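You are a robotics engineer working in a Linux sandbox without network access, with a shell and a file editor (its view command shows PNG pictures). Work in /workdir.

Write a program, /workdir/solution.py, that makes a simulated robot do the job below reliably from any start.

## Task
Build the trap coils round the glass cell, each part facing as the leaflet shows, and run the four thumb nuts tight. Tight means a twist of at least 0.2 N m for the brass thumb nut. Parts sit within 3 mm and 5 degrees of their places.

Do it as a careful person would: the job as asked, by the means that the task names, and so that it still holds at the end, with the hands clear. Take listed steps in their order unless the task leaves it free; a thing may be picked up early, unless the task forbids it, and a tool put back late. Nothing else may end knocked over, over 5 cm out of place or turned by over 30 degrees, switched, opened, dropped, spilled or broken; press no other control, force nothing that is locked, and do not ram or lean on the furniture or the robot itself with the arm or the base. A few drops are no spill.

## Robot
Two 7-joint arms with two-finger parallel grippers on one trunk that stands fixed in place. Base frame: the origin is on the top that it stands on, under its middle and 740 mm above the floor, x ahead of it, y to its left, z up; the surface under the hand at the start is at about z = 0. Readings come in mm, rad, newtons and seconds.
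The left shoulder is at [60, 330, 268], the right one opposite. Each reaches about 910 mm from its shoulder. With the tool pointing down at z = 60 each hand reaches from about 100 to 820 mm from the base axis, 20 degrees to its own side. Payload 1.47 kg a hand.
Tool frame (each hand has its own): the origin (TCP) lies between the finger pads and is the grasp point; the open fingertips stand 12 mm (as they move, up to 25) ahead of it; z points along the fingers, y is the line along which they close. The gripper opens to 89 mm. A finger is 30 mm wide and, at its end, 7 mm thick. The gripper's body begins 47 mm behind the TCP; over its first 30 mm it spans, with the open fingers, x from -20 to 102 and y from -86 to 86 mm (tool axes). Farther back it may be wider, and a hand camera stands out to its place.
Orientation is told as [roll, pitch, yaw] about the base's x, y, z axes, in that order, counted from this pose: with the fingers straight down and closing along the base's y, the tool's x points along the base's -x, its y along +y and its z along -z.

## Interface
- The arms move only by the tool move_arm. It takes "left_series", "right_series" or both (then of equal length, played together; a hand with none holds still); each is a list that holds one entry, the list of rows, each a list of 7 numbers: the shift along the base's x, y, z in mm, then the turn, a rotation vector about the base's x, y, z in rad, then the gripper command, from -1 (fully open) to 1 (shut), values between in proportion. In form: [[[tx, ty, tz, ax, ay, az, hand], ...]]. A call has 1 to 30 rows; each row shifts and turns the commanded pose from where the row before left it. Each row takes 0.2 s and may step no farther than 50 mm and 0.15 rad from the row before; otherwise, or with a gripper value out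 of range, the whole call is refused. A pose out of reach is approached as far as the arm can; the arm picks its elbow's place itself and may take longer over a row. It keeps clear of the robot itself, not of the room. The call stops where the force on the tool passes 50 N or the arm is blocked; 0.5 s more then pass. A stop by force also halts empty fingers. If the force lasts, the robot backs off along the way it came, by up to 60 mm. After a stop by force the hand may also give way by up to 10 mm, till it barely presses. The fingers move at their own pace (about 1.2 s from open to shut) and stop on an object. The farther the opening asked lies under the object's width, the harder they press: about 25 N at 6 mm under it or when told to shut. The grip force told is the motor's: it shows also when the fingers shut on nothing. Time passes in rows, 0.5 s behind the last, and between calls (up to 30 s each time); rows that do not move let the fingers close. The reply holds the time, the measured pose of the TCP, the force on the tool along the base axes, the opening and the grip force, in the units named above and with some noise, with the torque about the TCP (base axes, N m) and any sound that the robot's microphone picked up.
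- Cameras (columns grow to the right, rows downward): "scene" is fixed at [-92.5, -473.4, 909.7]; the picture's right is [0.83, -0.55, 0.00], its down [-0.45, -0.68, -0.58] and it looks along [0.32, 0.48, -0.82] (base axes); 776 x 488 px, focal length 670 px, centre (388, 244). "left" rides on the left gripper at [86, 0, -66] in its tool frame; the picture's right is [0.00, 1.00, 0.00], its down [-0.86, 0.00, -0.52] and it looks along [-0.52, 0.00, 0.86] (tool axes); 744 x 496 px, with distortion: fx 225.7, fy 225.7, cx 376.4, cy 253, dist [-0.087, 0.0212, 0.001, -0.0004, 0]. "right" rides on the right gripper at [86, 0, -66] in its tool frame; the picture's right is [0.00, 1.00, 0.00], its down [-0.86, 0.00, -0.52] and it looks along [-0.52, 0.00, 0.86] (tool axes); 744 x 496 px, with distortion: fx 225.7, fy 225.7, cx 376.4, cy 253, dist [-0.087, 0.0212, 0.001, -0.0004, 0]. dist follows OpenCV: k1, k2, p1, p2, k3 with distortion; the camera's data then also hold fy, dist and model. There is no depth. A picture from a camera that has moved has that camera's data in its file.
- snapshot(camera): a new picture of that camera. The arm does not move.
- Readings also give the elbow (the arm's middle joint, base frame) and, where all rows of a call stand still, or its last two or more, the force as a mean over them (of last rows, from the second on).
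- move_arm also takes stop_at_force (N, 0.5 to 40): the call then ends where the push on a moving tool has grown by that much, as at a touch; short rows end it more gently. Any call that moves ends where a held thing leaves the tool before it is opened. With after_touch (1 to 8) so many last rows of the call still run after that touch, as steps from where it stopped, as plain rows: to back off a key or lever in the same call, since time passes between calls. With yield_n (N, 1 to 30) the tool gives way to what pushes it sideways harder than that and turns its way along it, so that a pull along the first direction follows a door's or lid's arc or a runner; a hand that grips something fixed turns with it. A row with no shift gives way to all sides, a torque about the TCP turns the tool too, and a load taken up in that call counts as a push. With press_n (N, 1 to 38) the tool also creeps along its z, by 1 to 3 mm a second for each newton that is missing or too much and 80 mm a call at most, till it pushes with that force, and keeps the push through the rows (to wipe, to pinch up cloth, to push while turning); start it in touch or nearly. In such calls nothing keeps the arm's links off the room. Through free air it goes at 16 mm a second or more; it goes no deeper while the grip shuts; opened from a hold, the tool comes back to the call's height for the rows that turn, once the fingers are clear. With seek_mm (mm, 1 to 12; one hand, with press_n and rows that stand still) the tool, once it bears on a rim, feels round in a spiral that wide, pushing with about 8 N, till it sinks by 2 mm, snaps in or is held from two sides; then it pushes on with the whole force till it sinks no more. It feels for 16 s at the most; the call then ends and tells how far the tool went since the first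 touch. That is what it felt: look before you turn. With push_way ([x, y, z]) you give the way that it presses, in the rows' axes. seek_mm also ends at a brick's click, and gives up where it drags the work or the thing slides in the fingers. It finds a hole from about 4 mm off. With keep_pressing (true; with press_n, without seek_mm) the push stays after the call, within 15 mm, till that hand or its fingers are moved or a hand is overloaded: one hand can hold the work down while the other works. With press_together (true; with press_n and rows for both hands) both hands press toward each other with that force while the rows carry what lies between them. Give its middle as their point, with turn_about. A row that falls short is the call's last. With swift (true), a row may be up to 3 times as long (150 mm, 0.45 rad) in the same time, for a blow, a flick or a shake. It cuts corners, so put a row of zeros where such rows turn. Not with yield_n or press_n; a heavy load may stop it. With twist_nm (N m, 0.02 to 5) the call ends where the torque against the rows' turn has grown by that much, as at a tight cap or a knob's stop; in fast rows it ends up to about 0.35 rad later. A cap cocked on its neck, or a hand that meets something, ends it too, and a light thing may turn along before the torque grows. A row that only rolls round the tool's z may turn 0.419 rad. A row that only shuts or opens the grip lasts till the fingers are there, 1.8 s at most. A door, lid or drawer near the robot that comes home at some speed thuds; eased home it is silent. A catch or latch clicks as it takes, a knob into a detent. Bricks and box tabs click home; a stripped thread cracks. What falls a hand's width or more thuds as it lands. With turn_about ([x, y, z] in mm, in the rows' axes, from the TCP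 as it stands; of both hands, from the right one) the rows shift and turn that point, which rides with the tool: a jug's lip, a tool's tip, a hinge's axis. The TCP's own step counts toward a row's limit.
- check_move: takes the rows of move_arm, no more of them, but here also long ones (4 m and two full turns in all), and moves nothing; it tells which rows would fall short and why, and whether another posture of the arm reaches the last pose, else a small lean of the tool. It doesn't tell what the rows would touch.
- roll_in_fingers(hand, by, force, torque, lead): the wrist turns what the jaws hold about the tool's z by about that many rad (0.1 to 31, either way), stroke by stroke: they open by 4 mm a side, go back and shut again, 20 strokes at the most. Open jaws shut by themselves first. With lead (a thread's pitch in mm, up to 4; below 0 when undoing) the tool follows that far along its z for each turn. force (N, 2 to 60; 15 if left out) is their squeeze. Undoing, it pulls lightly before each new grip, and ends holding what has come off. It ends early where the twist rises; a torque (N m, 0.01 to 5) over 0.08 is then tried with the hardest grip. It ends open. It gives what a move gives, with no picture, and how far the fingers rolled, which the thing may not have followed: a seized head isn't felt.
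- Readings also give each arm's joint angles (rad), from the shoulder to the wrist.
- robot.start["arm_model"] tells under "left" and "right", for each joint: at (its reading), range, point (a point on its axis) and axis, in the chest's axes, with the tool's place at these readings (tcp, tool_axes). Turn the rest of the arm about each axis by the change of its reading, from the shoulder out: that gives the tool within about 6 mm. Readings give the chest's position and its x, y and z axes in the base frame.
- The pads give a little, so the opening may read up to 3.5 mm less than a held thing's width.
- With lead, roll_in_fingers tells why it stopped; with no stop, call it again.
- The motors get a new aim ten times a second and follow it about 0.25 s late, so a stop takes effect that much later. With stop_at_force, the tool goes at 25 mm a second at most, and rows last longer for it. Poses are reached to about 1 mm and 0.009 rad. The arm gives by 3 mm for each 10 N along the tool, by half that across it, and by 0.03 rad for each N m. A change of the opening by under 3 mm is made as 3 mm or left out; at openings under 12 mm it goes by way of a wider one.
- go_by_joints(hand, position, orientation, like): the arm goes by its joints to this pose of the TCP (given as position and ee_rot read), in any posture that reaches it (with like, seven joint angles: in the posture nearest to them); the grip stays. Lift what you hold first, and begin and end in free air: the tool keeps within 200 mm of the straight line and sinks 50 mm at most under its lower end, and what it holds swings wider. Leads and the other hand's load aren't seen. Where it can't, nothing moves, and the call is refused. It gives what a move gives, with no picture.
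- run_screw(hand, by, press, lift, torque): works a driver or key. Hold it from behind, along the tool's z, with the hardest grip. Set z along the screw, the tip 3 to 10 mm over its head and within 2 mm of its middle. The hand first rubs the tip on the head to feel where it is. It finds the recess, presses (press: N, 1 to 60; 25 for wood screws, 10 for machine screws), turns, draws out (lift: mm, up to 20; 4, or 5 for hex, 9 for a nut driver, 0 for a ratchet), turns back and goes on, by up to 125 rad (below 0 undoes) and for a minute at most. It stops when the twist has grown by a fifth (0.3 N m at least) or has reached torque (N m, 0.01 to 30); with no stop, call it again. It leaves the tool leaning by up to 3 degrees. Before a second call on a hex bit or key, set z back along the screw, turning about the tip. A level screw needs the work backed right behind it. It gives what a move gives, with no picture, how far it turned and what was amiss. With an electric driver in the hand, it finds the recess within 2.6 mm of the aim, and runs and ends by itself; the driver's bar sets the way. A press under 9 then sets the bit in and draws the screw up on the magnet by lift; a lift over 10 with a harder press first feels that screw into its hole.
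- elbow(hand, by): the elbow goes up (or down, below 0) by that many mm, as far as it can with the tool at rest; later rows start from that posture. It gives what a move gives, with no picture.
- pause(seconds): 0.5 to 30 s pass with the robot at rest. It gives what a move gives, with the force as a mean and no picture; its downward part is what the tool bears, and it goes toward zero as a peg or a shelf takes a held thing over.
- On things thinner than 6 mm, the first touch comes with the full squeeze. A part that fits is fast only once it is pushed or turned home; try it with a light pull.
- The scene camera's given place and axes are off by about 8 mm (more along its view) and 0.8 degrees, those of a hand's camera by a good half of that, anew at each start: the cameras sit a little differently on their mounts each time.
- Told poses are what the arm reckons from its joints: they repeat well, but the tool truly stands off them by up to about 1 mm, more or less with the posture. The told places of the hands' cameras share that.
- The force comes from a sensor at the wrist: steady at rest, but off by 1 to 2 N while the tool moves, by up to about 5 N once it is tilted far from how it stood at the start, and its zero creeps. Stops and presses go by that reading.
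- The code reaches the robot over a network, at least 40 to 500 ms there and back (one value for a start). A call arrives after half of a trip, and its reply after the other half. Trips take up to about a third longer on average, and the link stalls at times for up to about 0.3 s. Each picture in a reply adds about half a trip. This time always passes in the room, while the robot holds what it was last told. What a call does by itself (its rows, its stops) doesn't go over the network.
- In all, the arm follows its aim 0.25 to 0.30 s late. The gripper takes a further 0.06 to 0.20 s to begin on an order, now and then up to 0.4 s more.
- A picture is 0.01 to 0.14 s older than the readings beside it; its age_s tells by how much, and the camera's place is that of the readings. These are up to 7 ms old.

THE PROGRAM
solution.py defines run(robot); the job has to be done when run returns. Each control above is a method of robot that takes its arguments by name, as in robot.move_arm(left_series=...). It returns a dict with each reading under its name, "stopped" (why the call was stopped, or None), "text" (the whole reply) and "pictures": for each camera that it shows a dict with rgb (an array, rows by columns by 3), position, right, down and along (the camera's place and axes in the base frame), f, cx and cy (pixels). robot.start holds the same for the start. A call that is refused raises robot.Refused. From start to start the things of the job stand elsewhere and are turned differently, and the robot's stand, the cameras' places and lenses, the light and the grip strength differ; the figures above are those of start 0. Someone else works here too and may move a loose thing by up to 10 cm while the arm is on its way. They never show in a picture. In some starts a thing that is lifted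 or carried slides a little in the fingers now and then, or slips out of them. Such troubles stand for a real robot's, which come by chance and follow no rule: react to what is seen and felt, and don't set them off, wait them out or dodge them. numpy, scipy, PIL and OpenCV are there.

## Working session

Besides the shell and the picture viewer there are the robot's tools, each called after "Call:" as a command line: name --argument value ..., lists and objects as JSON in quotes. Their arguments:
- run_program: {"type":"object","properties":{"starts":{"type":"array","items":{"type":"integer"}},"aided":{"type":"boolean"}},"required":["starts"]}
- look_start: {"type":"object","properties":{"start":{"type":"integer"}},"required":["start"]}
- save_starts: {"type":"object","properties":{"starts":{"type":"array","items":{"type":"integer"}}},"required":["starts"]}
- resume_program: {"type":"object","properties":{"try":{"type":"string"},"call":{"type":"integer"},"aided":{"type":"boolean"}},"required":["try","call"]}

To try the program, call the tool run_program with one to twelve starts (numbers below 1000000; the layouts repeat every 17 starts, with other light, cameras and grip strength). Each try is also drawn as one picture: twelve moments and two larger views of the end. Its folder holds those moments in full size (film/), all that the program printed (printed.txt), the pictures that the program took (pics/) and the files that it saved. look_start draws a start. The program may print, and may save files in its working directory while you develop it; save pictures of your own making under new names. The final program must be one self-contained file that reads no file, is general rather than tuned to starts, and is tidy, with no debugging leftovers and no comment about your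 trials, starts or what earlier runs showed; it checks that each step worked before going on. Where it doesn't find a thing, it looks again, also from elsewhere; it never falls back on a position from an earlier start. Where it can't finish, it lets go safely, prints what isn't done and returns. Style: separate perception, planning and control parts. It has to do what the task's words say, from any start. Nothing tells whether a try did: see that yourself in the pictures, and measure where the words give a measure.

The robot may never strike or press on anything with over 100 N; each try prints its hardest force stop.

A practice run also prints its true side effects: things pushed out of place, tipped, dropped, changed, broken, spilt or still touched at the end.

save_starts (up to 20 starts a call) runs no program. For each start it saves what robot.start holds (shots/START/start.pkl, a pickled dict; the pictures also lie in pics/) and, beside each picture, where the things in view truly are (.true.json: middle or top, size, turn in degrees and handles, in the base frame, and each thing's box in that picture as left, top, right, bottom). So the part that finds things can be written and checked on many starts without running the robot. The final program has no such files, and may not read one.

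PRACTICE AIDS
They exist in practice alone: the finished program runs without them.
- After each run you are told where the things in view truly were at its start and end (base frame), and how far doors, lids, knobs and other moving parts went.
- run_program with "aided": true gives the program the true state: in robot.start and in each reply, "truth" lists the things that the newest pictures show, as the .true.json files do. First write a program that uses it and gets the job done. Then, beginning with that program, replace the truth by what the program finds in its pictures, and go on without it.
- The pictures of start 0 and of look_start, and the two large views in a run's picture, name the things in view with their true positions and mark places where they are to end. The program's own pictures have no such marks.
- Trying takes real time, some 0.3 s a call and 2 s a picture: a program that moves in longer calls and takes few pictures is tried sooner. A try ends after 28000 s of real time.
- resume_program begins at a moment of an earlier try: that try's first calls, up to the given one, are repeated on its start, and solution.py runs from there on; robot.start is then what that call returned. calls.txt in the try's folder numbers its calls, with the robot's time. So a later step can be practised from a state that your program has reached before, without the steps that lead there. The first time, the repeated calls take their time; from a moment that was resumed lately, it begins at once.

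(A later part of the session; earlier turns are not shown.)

```bash
cd /workdir && cat dev/p4.py dev/p5.py
```

```text
# =============================================================================================
# Planning
# =============================================================================================

# The leaflet's steps: each part's seat in the stand's frame, and the height of its underside
# where it first meets the rods or the cradle.
Step = namedtuple("Step", "kind seat entry")
ROD_END = 114.0
STEPS = ([Step(PLATE, Pose((0, 0, BASE_TOP)), ROD_END), Step(RED_COIL, Pose((0, 0, 29)), ROD_END),
          Step(CELL, Pose((0, 74.4, 48.2)), 54.0)]
         + [Step(SPACER, Pose((x, y, 33.5)), ROD_END) for x, y in RODS]
         + [Step(BLUE_COIL, Pose((0, 0, 78)), ROD_END - 14.2), Step(PLATE, Pose((0, 0, 97)), ROD_END)]
         + [Step(NUT, Pose((x, y, NUT_RESTING)), ROD_END) for x, y in RODS])
TRAVEL_HEIGHT = 135.0
QUARTER = TURN / 4

# The opening that the fingers read on a part, and the one with which they come and go.
Jaws = namedtuple("Jaws", "width opening")
JAWS = {PLATE: Jaws(30.5, 41.0), RED_COIL: Jaws(30.7, 41.0), BLUE_COIL: Jaws(30.7, 41.0),
        CELL: Jaws(30.0, 42.0), SPACER: Jaws(15.2, 27.0), NUT: Jaws(25.2, 37.0)}
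KNOB_JAWS, EAR_JAWS, DRAGGING_JAWS = Jaws(21.0, 32.0), Jaws(18.6, 31.0), Jaws(6.0, 6.0)

# A ring that is held by an ear swings on it as on a hinge: the ears' middles, how far the ring
# hangs down from one, and the slope at which it is let go when it is laid out.
EARS = {kind: np.array([(x, y, height) for x, y in RODS])
        for kind, height in ((PLATE, 4.0), (RED_COIL, 2.25), (BLUE_COIL, 16.5))}
EAR_SPAN, LAID_SLOPE = 122.4, 0.35

# The tilts about its y axis at which a part stays on the table, each with the most times
# that it then has to be laid down anew before it stands upright.
RESTS = {CELL: {0.0: 0, QUARTER: 1, -QUARTER: 1}, SPACER: {0.0: 0, QUARTER: 1, -QUARTER: 1},
         NUT: {0.0: 0, NUT_ON_RIM: 1, -NUT_ON_RIM: 1, QUARTER: 2, -QUARTER: 2, math.pi: 3},
         **{kind: {0.0: 0} for kind in RINGS}}

# A way to hold a part: the tool's pose in the part's frame, and how awkward that is.
Hold = namedtuple("Hold", "tool jaws cost")
# A way to move a part: the tool's poses for taking it and for letting it go, and the part's
# pose on the table, or None if it goes to its seat.
Move = namedtuple("Move", "arm thing hold pick put rest")


def pads_on(jaws, spot, heading, lean, aside=0.0, depth=0.0):
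    """The tool's pose with that spot between the pads, so far aside and behind the fingertips."""
    turn = about_z(heading) @ spin([0, lean, 0]) @ DOWNWARD
    return Pose(spot - turn @ [aside, 0, fingertip(jaws.width) - depth], turn)


def ring_holds(kind):
    """Holds on a ring's wall, between the ears, with one finger in the bore."""
    sides = (QUARTER, -QUARTER, 0.0 if kind is PLATE else math.pi)
    tips = {0.0: 1.6, 0.17: 4.2, 0.35: 3.5} if kind is PLATE else {0.0: 2.5, 0.17: 11.0}
    leans = sorted({way * lean for way in (1, -1) for lean in tips})
    return [Hold(pads_on(JAWS[kind], about_z(side + aside) @ [27, 0, tips[abs(lean)]],
                         side + aside + way, lean),
                 JAWS[kind], 12 * abs(lean) + 40 * aside ** 2)
            for side, aside, way, lean
            in product(sides, (0.0, 0.15, -0.15, 0.27, -0.27), (QUARTER, -QUARTER), leans)]


def cross_holds(kind, jaws, spot, headings, steepest, asides, depths, cost=0.0):
    """Holds across a part at that spot, but for those that bite too little or meet the part."""
    boxes = finger_boxes(jaws.opening) + PALM_BOXES + CAMERA_BOXES
    leans, found = np.radians(range(-steepest, steepest + 1, 15)), []
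    for heading, lean, aside, depth in product(headings, leans, asides, depths):
        tool = pads_on(jaws, np.array(spot), heading, lean, aside, depth)
        points, bite = tool.local(kind.points), depth + 4.6 * abs(math.cos(lean))
        if bite > 3 and not any((np.abs(points - box.pose.t) < box.half + 1).all(axis=1).any()
                                for box in boxes):
            found.append(Hold(tool, jaws, cost + 3 * min(abs(lean), 0.8) + 0.1 * abs(aside)
                              + 0.2 * (depths[0] - depth) + 0.7 * max(4 - depth, 0)))
    return found


@lru_cache(maxsize=None)
def holds(kind):
    if kind in RINGS:
        return ring_holds(kind) + [
            hold for ear in EARS[kind]
            for hold in cross_holds(kind, EAR_JAWS, ear, math.atan2(ear[1], ear[0]) + np.array([0, math.pi]),
                                    180, (0, 8, -8), (6, 2.8, 1.1), cost=8.0)]
    asides = (0, 4, -4, 7.5, -7.5, 11.5, -11.5)
    if kind is CELL:
        block = cross_holds(CELL, JAWS[CELL], (0, 0, 19), (QUARTER, -QUARTER), 60, (0,), (9, 7, 5))
        return block + cross_holds(CELL, KNOB_JAWS, CELL.shapes[0].pose.t, np.arange(12) * TURN / 12,
                                   90, asides, (5, 2.3), cost=4.0)
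    height, steepest = (45, 90) if kind is SPACER else (10.3, 180)
    return cross_holds(kind, JAWS[kind], (0, 0, height), (0,), steepest, asides, (7, 5.5, 4, 2.5, 0.8))


def pinched_ear(kind, hold):
    """The middle of the ear that is between the pads, and the way from the ring's middle to it."""
    ear = min(EARS[kind], key=lambda ear: np.linalg.norm(hold.tool.local(ear) - 20 * UP))
    return ear, unit(ear * [1, 1, 0])


def along_pads(tool):
    """The steepest way up along the pads."""
    return unit(UP - tool.R[2, 1] * tool.R[:, 1])


def borne(kind, hold, tool):
    """How a part that is held so lies in the tool frame once it is lifted."""
    if hold.jaws != EAR_JAWS:
        return hold.tool.inverse()
    ear, outward = pinched_ear(kind, hold)
    turn = axes_with((0, 1, 0), along_pads(tool) @ tool.R) @ axes_with(hold.tool.R[:, 1], outward).T
    return Pose(hold.tool.local(ear) - turn @ ear, turn)


def laying(kind, hold, slope):
    """The upright tool as it lays a ring out by an ear, in the frame in which the ring ends flat."""
    ear, outward = pinched_ear(kind, hold)
    turn = axes_with(hold.tool.R[:, 1], -UP)
    spot = ear * [1, 1, 0] + EAR_SPAN * (1.15 * (math.cos(slope) - 1) * outward + math.sin(slope) * UP)
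    return Pose(spot - turn @ hold.tool.local(ear), turn)


def faces(kind, pose):
    """The poses of a part that can't be told from this one."""
    if kind not in ROUND:
        return [pose]
    if math.sin(pose.tilt) > 0.05:
        pose = Pose(pose.t, about_z(math.atan2(pose.axis[1], pose.axis[0])) @ spin([0, pose.tilt, 0]))
    ends = [pose]
    if kind is SPACER and pose.tilt > 1:
        ends.append(pose @ Pose().turned([0, math.pi, 0], kind.middle))
    return [end @ Pose(R=about_z(k * TURN / 24)) for end in ends for k in range(24)]


@lru_cache(maxsize=None)
def hand_points(opening, closed):
    """Points on the hand, in the tool frame, as it closes from the one opening to the other."""
    fine = finger_boxes(opening) + finger_boxes(closed)[::4]
    coarse = PALM_BOXES + CAMERA_BOXES + [WRIST_TUBE]
    return np.vstack([shape.pose.apply(shape.surface(step))
                      for shapes, step in ((fine, 5.0), (coarse, 9.0)) for shape in shapes])


def closing(jaws):
    return hand_points(jaws.opening, jaws.width)


class Relief:
    """How high the things stand over each spot of the table, and within margins round it."""

    GRAIN = 2.0
    CORNER = np.array([-400.0, -1000.0])
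    CELLS = (700, 1000)
    MARGINS = (2, 4, 8, 16)
    WALL, NEIGHBOURS = 1000.0, 260.0

    def __init__(self, scene, without=None, spared=None):
        """What stands right under the spared point is left out: the rod that a part goes on."""
        heights = np.zeros(self.CELLS, np.float32)
        points = np.vstack([thing.points for thing in scene.besides(without)])
        if spared is not None:
            points = points[np.hypot(*(points - spared).T[:2]) > 3.5]
        np.maximum.at(heights, self._cells(points), points[:, 2])
        x, y = [self.CORNER[axis] + self.GRAIN * np.arange(self.CELLS[axis]) for axis in (0, 1)]
        beyond = np.maximum(scene.table.right - y, y - scene.table.left)
        heights[:, beyond > 120] = self.NEIGHBOURS
        heights[x > scene.table.far - 8] = self.WALL
        self.layers = []
        for margin in self.MARGINS:
            steps = np.arange(-margin, margin + 1, self.GRAIN)
            disc = np.hypot(*np.meshgrid(steps, steps)) < margin + 1
            self.layers.append(cv2.dilate(heights, disc.astype(np.uint8)))
        bare = (heights == 0) & (beyond < -70)
        self.room = cv2.distanceTransform(bare.astype(np.uint8), cv2.DIST_L2, 5)

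    def _cells(self, points):
        cells = np.rint((points[:, :2] - self.CORNER) / self.GRAIN).astype(int)
        return tuple(np.clip(cells[:, axis], 0, self.CELLS[axis] - 1) for axis in (0, 1))

    def clearance(self, points, above=1.0):
        """The widest margin that these points keep from all that reaches up to them, or 0."""
        cells, kept = self._cells(points), 0
        for margin, layer in zip(self.MARGINS, self.layers):
            if (points[:, 2] < layer[cells] + above).any():
                break
            kept = margin
        return kept

    def room_at(self, spots):
        """How far the table is bare round each spot."""
        return self.room[self._cells(spots)] * self.GRAIN


class Arm:
    """Where an arm reaches and how it swings.

    Its polar coordinates are the wrist's radius and bearing from the shoulder, the height of
    the TCP, the tool's roll and pitch, and its twist: the yaw counted from that bearing. The
    last joint ends its travel at twists of 0 and one turn.
    """

    WRIST = 247.0
    CRANK = 76.0
    JOINT = Tube(0, 0, 48, -45, 45).surface(12.0)

    def __init__(self, side):
        self.side = side
        self.shoulder = np.array([60.0, 330.0 * side, 268.0])
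        self.failures = []

    def polar(self, tool, twist=math.pi):
        x, y, _ = tool.t - self.WRIST * tool.axis - self.shoulder
        roll, pitch, yaw = Rotation.from_matrix(tool.R @ DOWNWARD).as_euler("xyz")
        bearing = math.atan2(y, x)
        return np.array([math.hypot(x, y), bearing, tool.t[2], roll, pitch,
                         twist + wrap(yaw - bearing - twist)])

    def tool_at(self, polar):
        radius, bearing, height, roll, pitch, twist = polar
        turn = Rotation.from_euler("xyz", [roll, pitch, bearing + twist]).as_matrix() @ DOWNWARD
        x, y, _ = self.shoulder + about_z(bearing)[:, 0] * radius + self.WRIST * turn[:, 2]
        return Pose((x, y, height), turn)

    def joint(self, tool):
        """Where the forearm ends."""
        wrist = tool.t - self.WRIST * tool.axis
        inward = self.shoulder - wrist
        return wrist + self.CRANK * unit(inward - inward @ tool.axis * tool.axis)

    def stretch(self, tool):
        return np.linalg.norm(self.joint(tool) - self.shoulder)

    def clearance(self, tool, points, relief, above=1.0):
        return relief.clearance(np.vstack([tool.apply(points), self.joint(tool) + self.JOINT]), above)

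    def cost(self, tool, points, relief):
        """How awkward it is to come straight down to this pose; infinite where it can't be done."""
        lean, roll = math.pi - tool.tilt, abs(tool.R[2, 1])
        if lean > 1.1 or roll > 0.6:
            return math.inf
        stretch = self.stretch(tool)
        apart = min(flat_distance(tool.t - back * tool.axis, self.shoulder * [1, -1, 1]) + spare
                    for back, spare in ((self.WRIST, 0), (120, 30)))
        if not 104 < stretch < 640 or apart < 140:
            return math.inf
        twist = abs(self.polar(tool)[5] - math.pi)
        clearance = self.clearance(tool, points, relief) if twist < math.pi - 0.2 else 0
        return ({0: math.inf, 2: 4.0, 4: 1.5, 8: 0.3, 16: 0.0}[clearance] + 1.5 * lean + 10 * roll
                + 0.05 * twist ** 2 + 3 * ramp(twist, 2.6, 2.95)
                + ramp(stretch, 140, 104) + ramp(stretch, 500, 640) + 6 * ramp(apart, 225, 160)
                + self.misgivings(tool))

    def misgivings(self, tool):
        """The cost of being like the poses that have failed before."""
        return sum(0.4 + 8 * ramp(np.linalg.norm(spin_of(tool.R @ failed.R.T)), 0.45, 0.1)
                   for failed in self.failures if np.linalg.norm(tool.t - failed.t) < 35)

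    def route(self, start, twist, goal, points, relief):
        """Poses from start to goal that swing round the shoulder clear of all things, or None."""
        first, last = self.polar(start, twist), self.polar(goal)
        change = np.abs(last - first)
        length = math.hypot(change[0], change[1] * max(first[0], last[0]), change[2])
        shares = np.linspace(0, 1, 2 + int(max(length / 40, (change[1] + change[3:].sum()) / 0.14)))
        hump = np.sqrt(np.maximum(np.sin(math.pi * shares), 0))[:, None]
        enough = min(self.clearance(pose, points, relief, 8) for pose in (start, goal))
        detours = sorted(product((0, 50, 100, 160, -60), (0, 50, 110, 180)),
                         key=lambda detour: abs(detour[0]) + detour[1])
        for wanted, (inward, rise) in product((16, 8, 4), detours):
            polars = first + shares[:, None] * (last - first) + hump * [-inward, 0, rise, 0, 0, 0]
            poses = [self.tool_at(polar) for polar in polars[1:]]
            if all(100 < self.stretch(pose) < 645
                   and self.clearance(pose, points, relief, 8) >= min(wanted, enough)
                   for pose in poses[:-1]):
                return poses
        return None


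def raised(tool, points, height=TRAVEL_HEIGHT, way=UP):
    """The pose above this one, along way, at which none of the points is under that height."""
    return tool.shifted(max(height - (tool.apply(points) @ way).min(), 0) * way)


def way_in(thing, pick, jaws):
    """The line along which the fingers come: along the bore if one goes into it."""
    return thing.pose.axis if thing.kind in RINGS and jaws != EAR_JAWS else along_pads(pick)


def hovering(thing, pick, jaws):
    """The pose on that line at which the hand is just clear of the part."""
    way = way_in(thing, pick, jaws)
    return raised(pick, closing(jaws), (thing.points @ way).max() + 3, way)


def thinned(route, most):
    """At most so many poses of a route, with its last one."""
    return route[::-math.ceil(len(route) / most)][::-1]


def aligned(tool, load, pose):
    """The tool's pose, near this one, that brings its load to that pose, or a like-looking one."""
    part = tool @ load.pose
    if load.kind in ROUND:
        turn = unit(np.cross(part.axis, pose.axis)) * (pose.inverse() @ part).tilt
    else:
        turn = spin_of(pose.R @ part.R.T)
    return tool.turned(turn, part.t).shifted(pose.t - part.t)


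def upright_tool(x, y, z, yaw):
    return Pose((x, y, z), about_z(yaw) @ DOWNWARD)


def on_nut(x, y, z, yaw):
    """The upright tool on a nut whose underside is at that point."""
    return upright_tool(x, y, z + 5 + fingertip(JAWS[NUT].width), yaw)


def mountable(kind, hold):
    """Whether a part that is held so can go straight to its seat."""
    axial = hold.tool.tilt > math.pi - 0.07 and flat_distance(hold.tool.t, (0, 0)) < 2
    return hold.jaws == JAWS[kind] and (kind is not NUT or axial)


class Planner:
    """Chooses how to take a part and where to put it.

    A part goes to its seat if it can. If not, it is laid on a bare spot, as nearly upright as
    may be, to be taken anew. One that the fingers can't get round is dragged into the open.
    """

    RELAY_COST, REST_COST = 4.0, 16.0

    def __init__(self, arms, scene, kind):
        self.arms, self.scene, self.kind = arms, scene, kind

    @staticmethod
    def ranked(arm, hold, poses, relief):
        """The tool's poses on a part in one of these poses, with their costs, best first."""
        tools = [pose @ hold.tool for pose in poses]
        costs = [arm.cost(tool, closing(hold.jaws), relief) for tool in tools]
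        return [(costs[k], tools[k]) for k in np.argsort(costs) if costs[k] < math.inf]

    def crowding(self, spots, relief):
        """How badly each spot suits the part; from 6 on, it doesn't fit there or is out of reach."""
        room = relief.room_at(spots) - np.hypot(*self.kind.points.T[:2]).max()
        span = np.min([np.hypot(*(spots - arm.shoulder).T[:2]) for arm in self.arms], axis=0)
        return 4 * ramp(room, 70, 10) + 2 * ramp(span, 270, 190) + 6 * ((room < 10) | (span < 190))

    def bare_spots(self, near, relief):
        """Spots on the bare table, not far from this point, on which to lay the part."""
        x, y = np.meshgrid(np.arange(150, 480, 15.0), np.arange(-450, 451, 15.0))
        spots = np.stack([x, y, 0 * x], -1).reshape(-1, 3)
        cost = self.crowding(spots, relief)
        cost = np.where(cost < 6, cost + np.hypot(*(spots - near).T[:2]) / 300, math.inf)
        chosen = []
        while len(chosen) < 6 and cost.min() < math.inf:
            chosen.append(spots[cost.argmin()])
            cost[np.linalg.norm(spots - chosen[-1], axis=1) < 70] = math.inf
        return chosen

    def relays(self, arm, hold, tilt, spots, relief, most_drop):
        """Ways to leave the part so tilted on one of the spots: cost, tool's pose and part's pose.

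        Where the fingers reach the table first, the part drops the rest of the way.
        """
        if hold.jaws == EAR_JAWS:
            hold = hold._replace(tool=laying(self.kind, hold, LAID_SLOPE))
        rest = resting(self.kind, np.zeros(3), tilt, 0, 0).pose
        drop = max(1.1 - (rest @ hold.tool).apply(closing(hold.jaws))[:, 2].min(), 0)
        found = []
        for rank, spot in enumerate(spots if drop <= most_drop else []):
            poses = [Pose(spot + drop * UP, about_z(k * TURN / 12)) @ rest for k in range(12)]
            found += [(cost + 0.3 * rank + drop, put, (put @ hold.tool.inverse()).shifted(-drop * UP))
                      for cost, put in self.ranked(arm, hold, poses, relief)]
        return found

    def best_relay(self, arm, hold, near):
        """The tool's pose and the part's for getting rid of a part that is held so, or None."""
        relief = Relief(self.scene)
        spots = self.bare_spots(near, relief)
        ways = [(cost + self.REST_COST * more, put, rest) for tilt, more in RESTS[self.kind].items()
                for cost, put, rest in self.relays(arm, hold, tilt, spots, relief, 25.0)]
        return min(ways, key=itemgetter(0))[1:] if ways else None

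    def moves(self, thing, seat, seat_relief):
        """The moves of one part, as lazy series of what each costs at least, ending in the move."""
        relief, whole = Relief(self.scene, without=thing), Relief(self.scene)
        spots, poses = self.bare_spots(thing.middle, relief), faces(self.kind, thing.pose)

        def open_to(arm, pick, jaws):
            if jaws == EAR_JAWS and not arm.clearance(pick, hand_points(jaws.opening, jaws.opening), whole):
                return False
            return arm.clearance(hovering(thing, pick, jaws), closing(jaws), relief) > 0

        @lru_cache(maxsize=None)
        def best_pick(arm, hold):
            return next(((cost, pick) for cost, pick in self.ranked(arm, hold, poses, relief)
                         if open_to(arm, pick, hold.jaws)), None)

        def weigh(arm, hold, tilt, cost):
            yield cost, None
            if best_pick(arm, hold) is None:
                return
            pick_cost, pick = best_pick(arm, hold)
            yield cost + pick_cost, None
            if tilt is None:
                puts = [(*put, None) for put in self.ranked(arm, hold, faces(self.kind, seat), seat_relief)]
            else:
                puts = self.relays(arm, hold, tilt, spots, relief, 4.0)
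            if puts:
                put_cost, put, rest = min(puts, key=itemgetter(0))
                yield cost + pick_cost + put_cost, Move(arm, thing, hold, pick, put, rest)

        for arm, hold in product(self.arms, holds(self.kind)):
            if thing.pose.tilt < 0.1 and mountable(self.kind, hold):
                yield weigh(arm, hold, None, hold.cost)
            for tilt, more in RESTS[self.kind].items():
                yield weigh(arm, hold, tilt, hold.cost + self.RELAY_COST + self.REST_COST * more)

    def best_move(self, things, seat):
        """The best way to take one of these parts toward the seat, or None."""
        seat_relief = Relief(self.scene, spared=seat.t)
        series = [costs for thing in things for costs in self.moves(thing, seat, seat_relief)]
        return next((move for _, move in heapq.merge(*series, key=itemgetter(0)) if move), None)

    def best_drag(self, thing):
        """The arm, the pose with the fingertips on top of a part and the shift that frees it, or None."""
        relief, points = Relief(self.scene, without=thing), thing.points
        top = points[np.argmax(points[:, 2] - 0.3 * np.hypot(*(points - thing.middle).T[:2]))]
        turns = [about_z(k * TURN / 12) for k in range(12)]
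        shifts = np.array([70 * turn[:, 0] for turn in turns])
        crowding, ways = self.crowding(top + shifts, relief) + self.crowding(top + 2 * shifts, relief), []
        for arm, lean in product(self.arms, (0, 0.5, -0.5, 1.0, -1.0)):
            hold = Hold(pads_on(DRAGGING_JAWS, 0, 0, lean, 15 * np.sign(lean)), DRAGGING_JAWS, 0)
            for cost, start in self.ranked(arm, hold, [Pose(top, turn) for turn in turns], relief):
                ways += [(cost + more + max(arm.cost(start.shifted(share * shift), closing(hold.jaws), relief)
                                            for share in (0.3, 0.6, 1)), arm, start, shift)
                         for shift, more in zip(shifts, crowding)]
        return min((way for way in ways if way[0] < math.inf), key=itemgetter(0), default=[0])[1:] or None

    def best_reach(self, nut):
        """The arm and the upright pose with which to work on a nut that is on its rod."""
        relief, hold = Relief(self.scene, nut, nut.pose.t), Hold(on_nut(0, 0, 0, 0), JAWS[NUT], 0)
        ways = [(cost + 0.5 * (arm.polar(pose)[5] - math.pi) ** 2, arm, pose) for arm in self.arms
                for cost, pose in self.ranked(arm, hold, faces(NUT, nut.pose), relief)]
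        return min(ways, key=itemgetter(0))[1:] if ways else None

# =============================================================================================
# Control: one hand
# =============================================================================================

class Setback(Exception):
    """A step went wrong in a way that another attempt may mend."""


def after(pose, row):
    return Pose(pose.t + row[:3], spin(row[3:6]) @ pose.R)


def rows_between(start, poses, opening, step, turn_step):
    """The rows that lead from start through these poses, in the steps that the robot counts in."""
    rows, command = [], float(np.clip(1 - 2 * opening / FULL_OPENING, -1, 1))
    for pose in poses:
        shift, turn = pose.t - start.t, spin_of(pose.R @ start.R.T)
        parts = max(1, math.ceil(max(np.linalg.norm(shift) / step, np.linalg.norm(turn) / turn_step)))
        shares = np.linspace(0, 1, parts + 1)[:, None]
        totals = np.hstack([np.round(shares * shift, 1), np.round(shares * turn, 3)])
        rows += [[*change, command] for change in np.diff(totals, axis=0).round(3).tolist()]
        start = after(start, totals[-1])
    return rows


class Hand:
    """One arm with its gripper and camera.

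    Its load is a Thing placed in the tool frame, where plumb is the way that was up when it was taken.
    """

    def __init__(self, robot, name):
        self.robot, self.name = robot, name
        self.arm, self.camera = Arm(1 if name == "left" else -1), Camera()
        self.offset, self.eye = np.zeros(3), None
        self.load, self.jaws, self.plumb = None, None, UP
        self._read(robot.start)
        self.aim, self.asked = self.tool, self.opening

    def _read(self, reply):
        def value(key):
            return reply[f"{self.name}_{key}"]

        turn = Rotation.from_euler("xyz", value("ee_rot")).as_matrix() @ DOWNWARD
        self.tool = Pose(value("position") + self.offset, turn)
        self.opening, self.force = value("gripper_width"), np.array(value("ft_force"))
        self.twist = math.pi + self.arm.side * value("joint angles")[6]
        self.fell_short = any("out of reach" in key for key in reply)
        self.stopped = reply.get("stopped") or ("out of reach" if self.fell_short else "")

    def correct_readings(self, by):
        self.offset = self.offset + by
        self.tool, self.aim = self.tool.shifted(by), self.aim.shifted(by)

    @property
    def holding(self):
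        return self.load is not None and self.opening > self.jaws.width - 7

    @property
    def hold(self):
        return Hold(self.load.pose.inverse(), self.jaws, 0.0)

    @property
    def carried(self):
        return Thing(self.load.kind, self.tool @ self.load.pose)

    def points(self, opening=None):
        """Points on the hand and its load, in the tool frame, as it goes to that opening."""
        now = round(self.opening)
        points = hand_points(max(now, opening or 0), min(now, opening or now))
        return points if self.load is None else np.vstack([points, self.load.points])

    def follow(self, poses, step=48.0, **options):
        """Moves through the poses. Tells whether it got to the end without a stop."""
        rows = rows_between(self.aim, poses, self.asked, step, 0.148)
        for first in range(0, len(rows), 30):
            batch = rows[first:first + 30]
            self._read(self.robot.move_arm(**{f"{self.name}_series": [batch]}, **options))
            self.aim = reduce(after, batch, self.aim)
            astray = (np.linalg.norm(self.aim.t - self.tool.t) > 5
                      or np.linalg.norm(spin_of(self.aim.R @ self.tool.R.T)) > 0.05)
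            if self.stopped or astray:
                self.aim = self.tool
                return False
        return True

    def shift(self, by, **options):
        return self.follow([self.aim.shifted(by)], **options)

    def lower(self, height, step=5.0, force=5.0, way=UP):
        """Goes straight to that height of the TCP along way. Tells whether it touched nothing."""
        line = self.aim
        free = self.shift((height - line.t @ way) * way, step=step, stop_at_force=force)
        on_line = line.shifted((self.tool.t - line.t) @ way * way)
        if self.stopped and np.linalg.norm(on_line.t - self.tool.t) < 2:
            self.aim = on_line
        return free

    def bear_down(self, lowest):
        """Goes down till a light push gets it no farther, and gives the TCP's height under that push."""
        while not self.lower(lowest, step=1.5, force=4.0):
            touched = self.tool.t[2]
            self.shift(-2 * UP)
            height = self.tool.t[2]
            if height > touched - 1.5 or height < lowest:
                self.shift((height - self.aim.t[2]) * UP)
                return height
        return self.tool.t[2]

    def grip(self, opening):
        self.asked = opening
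        self.follow([self.aim])

    def settle(self, goal, keys, within=0.3):
        """Goes to a pose so closely that the key points, in the tool frame, are within so much.

        The joints stick a little, so each correction is made along with a dip from above.
        """
        self.follow([goal], step=5.0, stop_at_force=6.0)
        for _ in range(6):
            misses = goal.apply(keys) - self.tool.apply(keys)
            if self.stopped or np.hypot(*misses.T[:2]).max() < within:
                break
            turn = 0.7 * spin_of(goal.R @ self.tool.R.T)
            aim = self.aim.turned(turn, self.tool.apply(keys).mean(axis=0))
            aim = aim.shifted(0.7 * misses.mean(axis=0) * [1, 1, 0])
            self.follow([aim.shifted(4 * UP), aim])
        return not self.stopped

    def look(self):
        self.follow([self.aim])
        picture = self.robot.snapshot(camera=self.name)["pictures"][self.name]
        view = View(picture, self.camera, self.tool, self.opening)
        self.eye = self.tool.local(view.pose.t)
        return view

    def reach(self, poses, opening):
        """Asks the robot how many of the poses it can go through, as far as one question allows."""
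        rows = np.array(rows_between(self.aim, poses, opening, math.inf, math.inf))[:30]
        lengths, turns = [np.cumsum(np.linalg.norm(part, axis=1)) for part in np.hsplit(rows[:, :6], 2)]
        rows = rows[(lengths < 3900) & (turns < 1.95 * TURN)]
        answer = self.robot.check_move(**{f"{self.name}_series": [rows.tolist()]})
        short = [re.search(r"\d+", text) for key, text in answer.items() if "fall short" in key]
        return int(short[0].group()) - 1 if short else len(poses)

    def roll(self, by, force, torque, lead):
        """Turns what is between the jaws, stroke by stroke. Tells how far, and whether it is tight."""
        reply = self.robot.roll_in_fingers(hand=self.name, by=by, force=force, torque=torque, lead=lead)
        self._read(reply)
        self.aim, self.asked, self.load = self.tool, self.opening, None
        return reply.get("fingers rolled", 0.0), "torque asked for" in self.stopped
```

```bash
cd /workdir && sed -n 1,330p dev/p6.py
```

```text
# =============================================================================================
# Control: getting about and looking
# =============================================================================================

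# Places of the left hand's TCP and its yaw for the first look; the right hand mirrors them.
SURVEY = [(400, 150, 0), (300, 110, 90), (280, 150, 180), (330, 480, 200), (330, 480, 270),
          (420, 450, -15)]
SURVEY_HEIGHT, SEARCH_HEIGHT = 300.0, 220.0
THREE_SIDES, FOUR_SIDES = (1.1, 3.1, 5.2), (0.8, 2.4, 3.9, 5.5)


class Workplace:
    """The two hands and what they know of the table. One works while the other is parked."""

    def __init__(self, robot):
        self.hands = [Hand(robot, "left"), Hand(robot, "right")]
        self.scene = Scene()
        self.parked = []

    def rise(self, hand, height=TRAVEL_HEIGHT):
        lift = raised(hand.aim, hand.points(), height).t - hand.aim.t
        if lift[2] > 2:
            hand.shift(lift, step=20.0)

    def route(self, hand, goal, opening=None):
        points = hand.points(opening)
        return hand.arm.route(raised(hand.aim, points), hand.twist, goal, points, Relief(self.scene))

    def travel(self, hand, goal, opening=None):
        """Goes straight up and then round to a goal at travel height."""
        self.use(hand)
        self.rise(hand)
        route = self.route(hand, goal, opening)
        if route is None:
            raise Setback(f"the {hand.name} hand has no clear way")
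        hand.asked = opening or hand.asked
        if not hand.follow(route):
            raise Setback(f"the {hand.name} hand was stopped on its way")

    def park(self, hand):
        if hand not in self.parked:
            self.rise(hand)
            route = self.route(hand, hand.arm.tool_at([340, 0.66 * hand.arm.side, SURVEY_HEIGHT,
                                                       0, 0, math.pi]))
            if route is None or not hand.follow(route):
                raise Setback(f"the {hand.name} hand can't be parked")
            self.parked.append(hand)

    def use(self, hand):
        for other in self.hands:
            if other is not hand:
                self.park(other)
        self.parked = [other for other in self.parked if other is not hand]

    def views_from(self, hand, poses):
        """Pictures from those of the poses that the hand can get to."""
        views = []
        for pose in poses:
            try:
                self.travel(hand, pose, None if hand.load else FULL_OPENING)
                views.append(hand.look())
            except Setback as setback:
                print(f"One view is left out: {setback}.")
        return views

    def overview(self, shift=0.0):
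        views = []
        for hand in self.hands:
            side = hand.arm.side
            views += self.views_from(hand, [
                upright_tool(x + shift, side * (y + shift), SURVEY_HEIGHT, side * math.radians(yaw))
                for x, y, yaw in SURVEY])
        return views

    def poses_round(self, hand, spot, height, out, twists):
        """Upright poses round a spot, each that far out on its camera's side, or as near as may be."""
        relief, points = Relief(self.scene), hand_points(FULL_OPENING, FULL_OPENING)
        bearing = hand.arm.polar(upright_tool(*spot, 0))[1]
        poses = []
        for twist in sorted(twists, reverse=hand.twist > math.pi):
            x, y, _ = spot - out * about_z(bearing + twist)[:, 0]
            polar = hand.arm.polar(upright_tool(x, y, height, bearing + twist))
            for inward, rise in product((0, 60, 120), (0, 60, 130)):
                pose = hand.arm.tool_at(np.clip(polar + [-inward, 0, rise, 0, 0, 0],
                                                [200, -3, 0, 0, 0, 0.6], [600, 3, 400, 0, 0, 5.7]))
                if hand.arm.cost(pose.shifted(-15 * UP), points, relief) < 3:
                    poses.append(pose)
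                    break
        return poses

    def survey(self):
        """Finds everything on the table, and how each camera sits on its hand."""
        for hand in self.hands:
            self.rise(hand, SURVEY_HEIGHT - 12)
        scene, views = self.scene, self.overview()
        scene.table = find_table(views)
        rings = rough_rings(views, scene.table)
        for hand in self.hands:
            calibrate(hand.camera, [view for view in views if view.camera is hand.camera],
                      [Thing(ring.kind, ring.pose) for ring in rings], [], (6, 4, 3, 2, 1.5, 1, 1))
        scene.search(views, scene.table)
        if any(scene.missing(kind) for kind in STOCK):
            scene.search(views + self.overview(shift=-50.0), scene.table)
        if scene.stand is None:
            raise Setback("the stand is not to be seen")
        for index, hand in enumerate(reversed(self.hands)):
            self.gauge(hand, [view for view in views if view.camera is hand.camera], index == 0)
        scene.refine(views)

    def gauge(self, hand, views, first):
        """Refines a camera's mount from close over the stand, and agrees on the stand's place."""
        scene = self.scene
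        poses = self.poses_round(hand, scene.stand.pose.t, 170.0, 0.0, FOUR_SIDES)
        close = self.views_from(hand, poses)
        marks = [Thing(thing.kind, thing.pose) for thing in scene.loose if thing.kind in RINGS]
        stand = Thing(STAND, scene.stand.pose)
        calibrate(hand.camera, views + close, marks + [stand], [], (2, 1.5, 1, 1))
        fit(stand, close or views, marks, ON_LEVEL, (1.5, 1))
        if first:
            scene.move_stand(stand.pose)
        elif flat_distance(stand.pose.t, scene.stand.pose.t) < 3:
            hand.camera.shift = scene.stand.pose.t - stand.pose.t
        hand.correct_readings(reading_offset(views + close) + hand.camera.shift)

    def views_round(self, spot, sides):
        hand = min(self.hands, key=lambda hand: (flat_distance(hand.arm.shoulder, spot)
                                                 + 200 * (hand in self.parked)))
        return self.views_from(hand, self.poses_round(hand, spot * [1, 1, 0], SEARCH_HEIGHT, 50.0, sides))

    def check_stand(self):
        """Makes sure of the stand's place and of what is mounted on it."""
        views = self.views_round(self.scene.stand.pose.t, FOUR_SIDES)
        if views:
            self.scene.audit(views)

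    def look_round(self, spot):
        views = self.views_round(spot, THREE_SIDES)
        if views:
            self.scene.search(views, self.scene.round_about(spot, 220))

    def look_all_over(self, shift):
        self.scene.search(self.overview(shift), self.scene.table)

    def seek(self, kind, spot):
        """Looks round a spot, then round the stand, then all over, till one more such part is found."""
        for hand in self.hands:
            self.rise(hand, SEARCH_HEIGHT - 30)
        missing = self.scene.missing(kind)
        for look, where in ((self.look_round, spot), (self.look_round, self.scene.stand.pose.t),
                            (self.look_all_over, 0.0), (self.look_all_over, -50.0)):
            if 0 < self.scene.missing(kind) == missing and where is not None:
                look(where)

    def find(self, kind):
        """The loose parts of a kind. Whatever has gone from its place is looked for first."""
        scene = self.scene
        lost = [thing for thing in scene.last_seen if thing not in scene.sought]
        scene.sought += lost
        for thing in lost:
            self.seek(thing.kind, thing.middle)
        if not scene.of(kind) and not any(thing.kind is kind for thing in lost):
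            self.seek(kind, None)
        return scene.of(kind)


# =============================================================================================
# Control: the job
# =============================================================================================

LOOK_HEIGHT = 75.0
NUT_PITCH = 1.0
NUT_TORQUE = 0.3
NUT_RUN = (NUT_RESTING - NUT_TIGHT) / NUT_PITCH * TURN
RUNNING_GRIP, TIGHTENING_GRIP = 15.0, 30.0
ATTEMPTS = 20

# Between what depths a part sinks when it has found its way. A nut that sinks more is beside its rod.
SINKING = {NUT: (1.9, 4.5), CELL: (1.8, math.inf), **{kind: (4.5, math.inf) for kind in (SPACER, *RINGS)}}

# Rounds of offsets at which a part is tried. Those on the rods reach farthest along the camera's
# line of sight. Those on the cradle lie toward its low front wall, from where the cell is drawn back.
LATTICE = sorted(((1.4 * (i + j % 2 / 2), 1.2 * j, 0.0) for i in range(-5, 6) for j in range(-3, 4)),
                 key=lambda spot: math.hypot(spot[0] / 1.6, spot[1]))
ROD_FEELERS = [LATTICE[:9], LATTICE[:19], LATTICE[:3] + LATTICE[19:37]]
CRADLE_FEELERS = [[(0.6 * k, ahead, 0.0) for k in sorted(range(-most, most + 1), key=abs)]
                  for ahead, most in ((-3.0, 2), (-4.5, 3), (-4.5, 5))]


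def key_points(kind):
    """The points of a part that have to meet the rods or the cradle."""
    if kind in RINGS:
        return np.array([(x, y, 0.0) for x, y in RODS])
    return np.array([(0, -23, 0), (0, 23, 0)] if kind is CELL else [(0, 0, 0)], float)


def sits(part, seat):
    """Whether a part is on its seat. A nut may be anywhere along its thread."""
    off = part.pose.t - seat.t
    below = NUT_RESTING - NUT_TIGHT if part.kind is NUT else 0.0
    turned = part.pose.tilt if part.kind in ROUND else np.linalg.norm(spin_of(part.pose.R @ seat.R.T))
    return math.hypot(off[0], off[1], max(off[2], -off[2] - below, 0)) < 3 and turned < 0.085


class Builder:
    """Goes through the leaflet's steps and checks each one."""

    def __init__(self, robot):
        self.robot, self.place = robot, Workplace(robot)
        self.scene, self.hands = self.place.scene, self.place.hands
        self.tight, self.shaken = [], False

    def planner(self, kind):
        return Planner([hand.arm for hand in self.hands], self.scene, kind)

    def hand_of(self, arm):
        return next(hand for hand in self.hands if hand.arm is arm)

    def build(self):
        self.place.survey()
        for _ in range(2 * len(STEPS)):
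            if self.pending():
                self.persist(self.mount, self.pending()[0])
        for nut in [part for part in self.scene.mounted if part.kind is NUT]:
            self.persist(self.tighten, nut)
            self.tight.append(nut)
        self.place.check_stand()
        if self.pending():
            raise Setback("not all parts are seen on their seats")

    def pending(self):
        """The steps whose seats are empty."""
        scene = self.scene
        return [step for step in STEPS
                if not any(part.kind is step.kind
                           and np.linalg.norm(scene.stand.pose.local(part.pose.t) - step.seat.t) < 12
                           for part in scene.mounted)]

    def undone(self):
        loose = len(RODS) - len(self.tight)
        return ([f"mounting a {step.kind.name}" for step in self.pending()]
                + [f"making sure that {loose} of the nuts are tight"] * (loose > 0))

    def persist(self, action, subject):
        """Repeats an action till it tells that it is done."""
        for _ in range(ATTEMPTS):
            try:
                self.free_hands()
                if action(subject):
                    return
            except (Setback, self.robot.Refused) as setback:
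                print(f"{subject.kind.name.capitalize()}: {setback}.")
        raise Setback(f"all attempts with a {subject.kind.name} failed")

    def mount(self, step):
        """Takes a part for this step. Tells whether it's seated, or an earlier step has come undone."""
        scene, things = self.scene, self.place.find(step.kind)
        fallen = [thing for thing in things if scene.on_stand(thing)]
        if self.shaken and not fallen:
            self.shaken = False
            self.place.check_stand()
            if self.pending()[0] is not step:
                return True
        if not things:
            raise Setback("none is to be seen")
        for thing in things:
            if step.kind is not CELL and sits(thing, scene.stand.pose @ step.seat):
                scene.loose.remove(thing)
                scene.mounted.append(thing)
                return True
        self.shaken |= bool(fallen)
        move = self.choose(fallen or things, step)
        if move is None:
            self.drag(fallen or things)
            return False
        hand = self.hand_of(move.arm)
        self.take(hand, move)
        if move.rest is not None:
            self.set_down(hand, move.put, move.rest)
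            if move.rest.tilt > 0.1:
                hand.arm.failures.append(move.put)
            return False
        self.insert(hand, step, move.put)
        if step.kind is NUT:
            self.run_down(hand, scene.stand.pose.apply(step.seat.t), RUNNING_GRIP)
        self.let_go(hand)
        self.confirm(hand, step)
        return True

    def choose(self, things, step):
        """The best move for which there are clear routes and which the robot can make, or None."""
        planner, seat = self.planner(step.kind), self.scene.stand.pose @ step.seat
        for _ in range(80):
            move = planner.best_move(things, seat)
            if move is None:
                break
            hand, jaws = self.hand_of(move.arm), move.hold.jaws
            self.place.use(hand)
            self.place.rise(hand)
            laden = np.vstack([closing(jaws), borne(step.kind, move.hold, move.pick).apply(step.kind.points)])
            lifted = raised(move.pick, laden)
            fetch = self.place.route(hand, raised(move.pick, closing(jaws)), jaws.opening)
            bring = fetch and hand.arm.route(lifted, math.pi, raised(move.put, laden), laden,
                                             Relief(self.scene, without=move.thing))
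            if not bring:
                hand.arm.failures.append(move.pick)
                continue
            fetch, bring = thinned(fetch, 12) + [move.pick, lifted], thinned(bring, 12) + [move.put]
            reached = hand.reach(fetch + bring, jaws.opening)
            if reached == len(fetch + bring):
                return move
            hand.arm.failures.append(move.pick if reached < len(fetch) + len(bring) / 2 else move.put)
        return None

    def drag(self, things):
        """Draws one of these parts toward the open table with the fingertips."""
        for thing in things:
            way = self.planner(thing.kind).best_drag(thing)
            if way is not None:
                hand, start, shift = self.hand_of(way[0]), *way[1:]
                hand.arm.failures.append(start)
                self.place.travel(hand, raised(start, closing(DRAGGING_JAWS)), DRAGGING_JAWS.opening)
                if hand.lower(start.t[2] + 5):
                    hand.bear_down(start.t[2] - 4)
                    hand.shift(shift, step=4.0, stop_at_force=10.0)
                self.scene.lose(thing)
                self.place.rise(hand)
                return
        self.scene.lose(things[0])
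        raise Setback("there is no way to take it")
```

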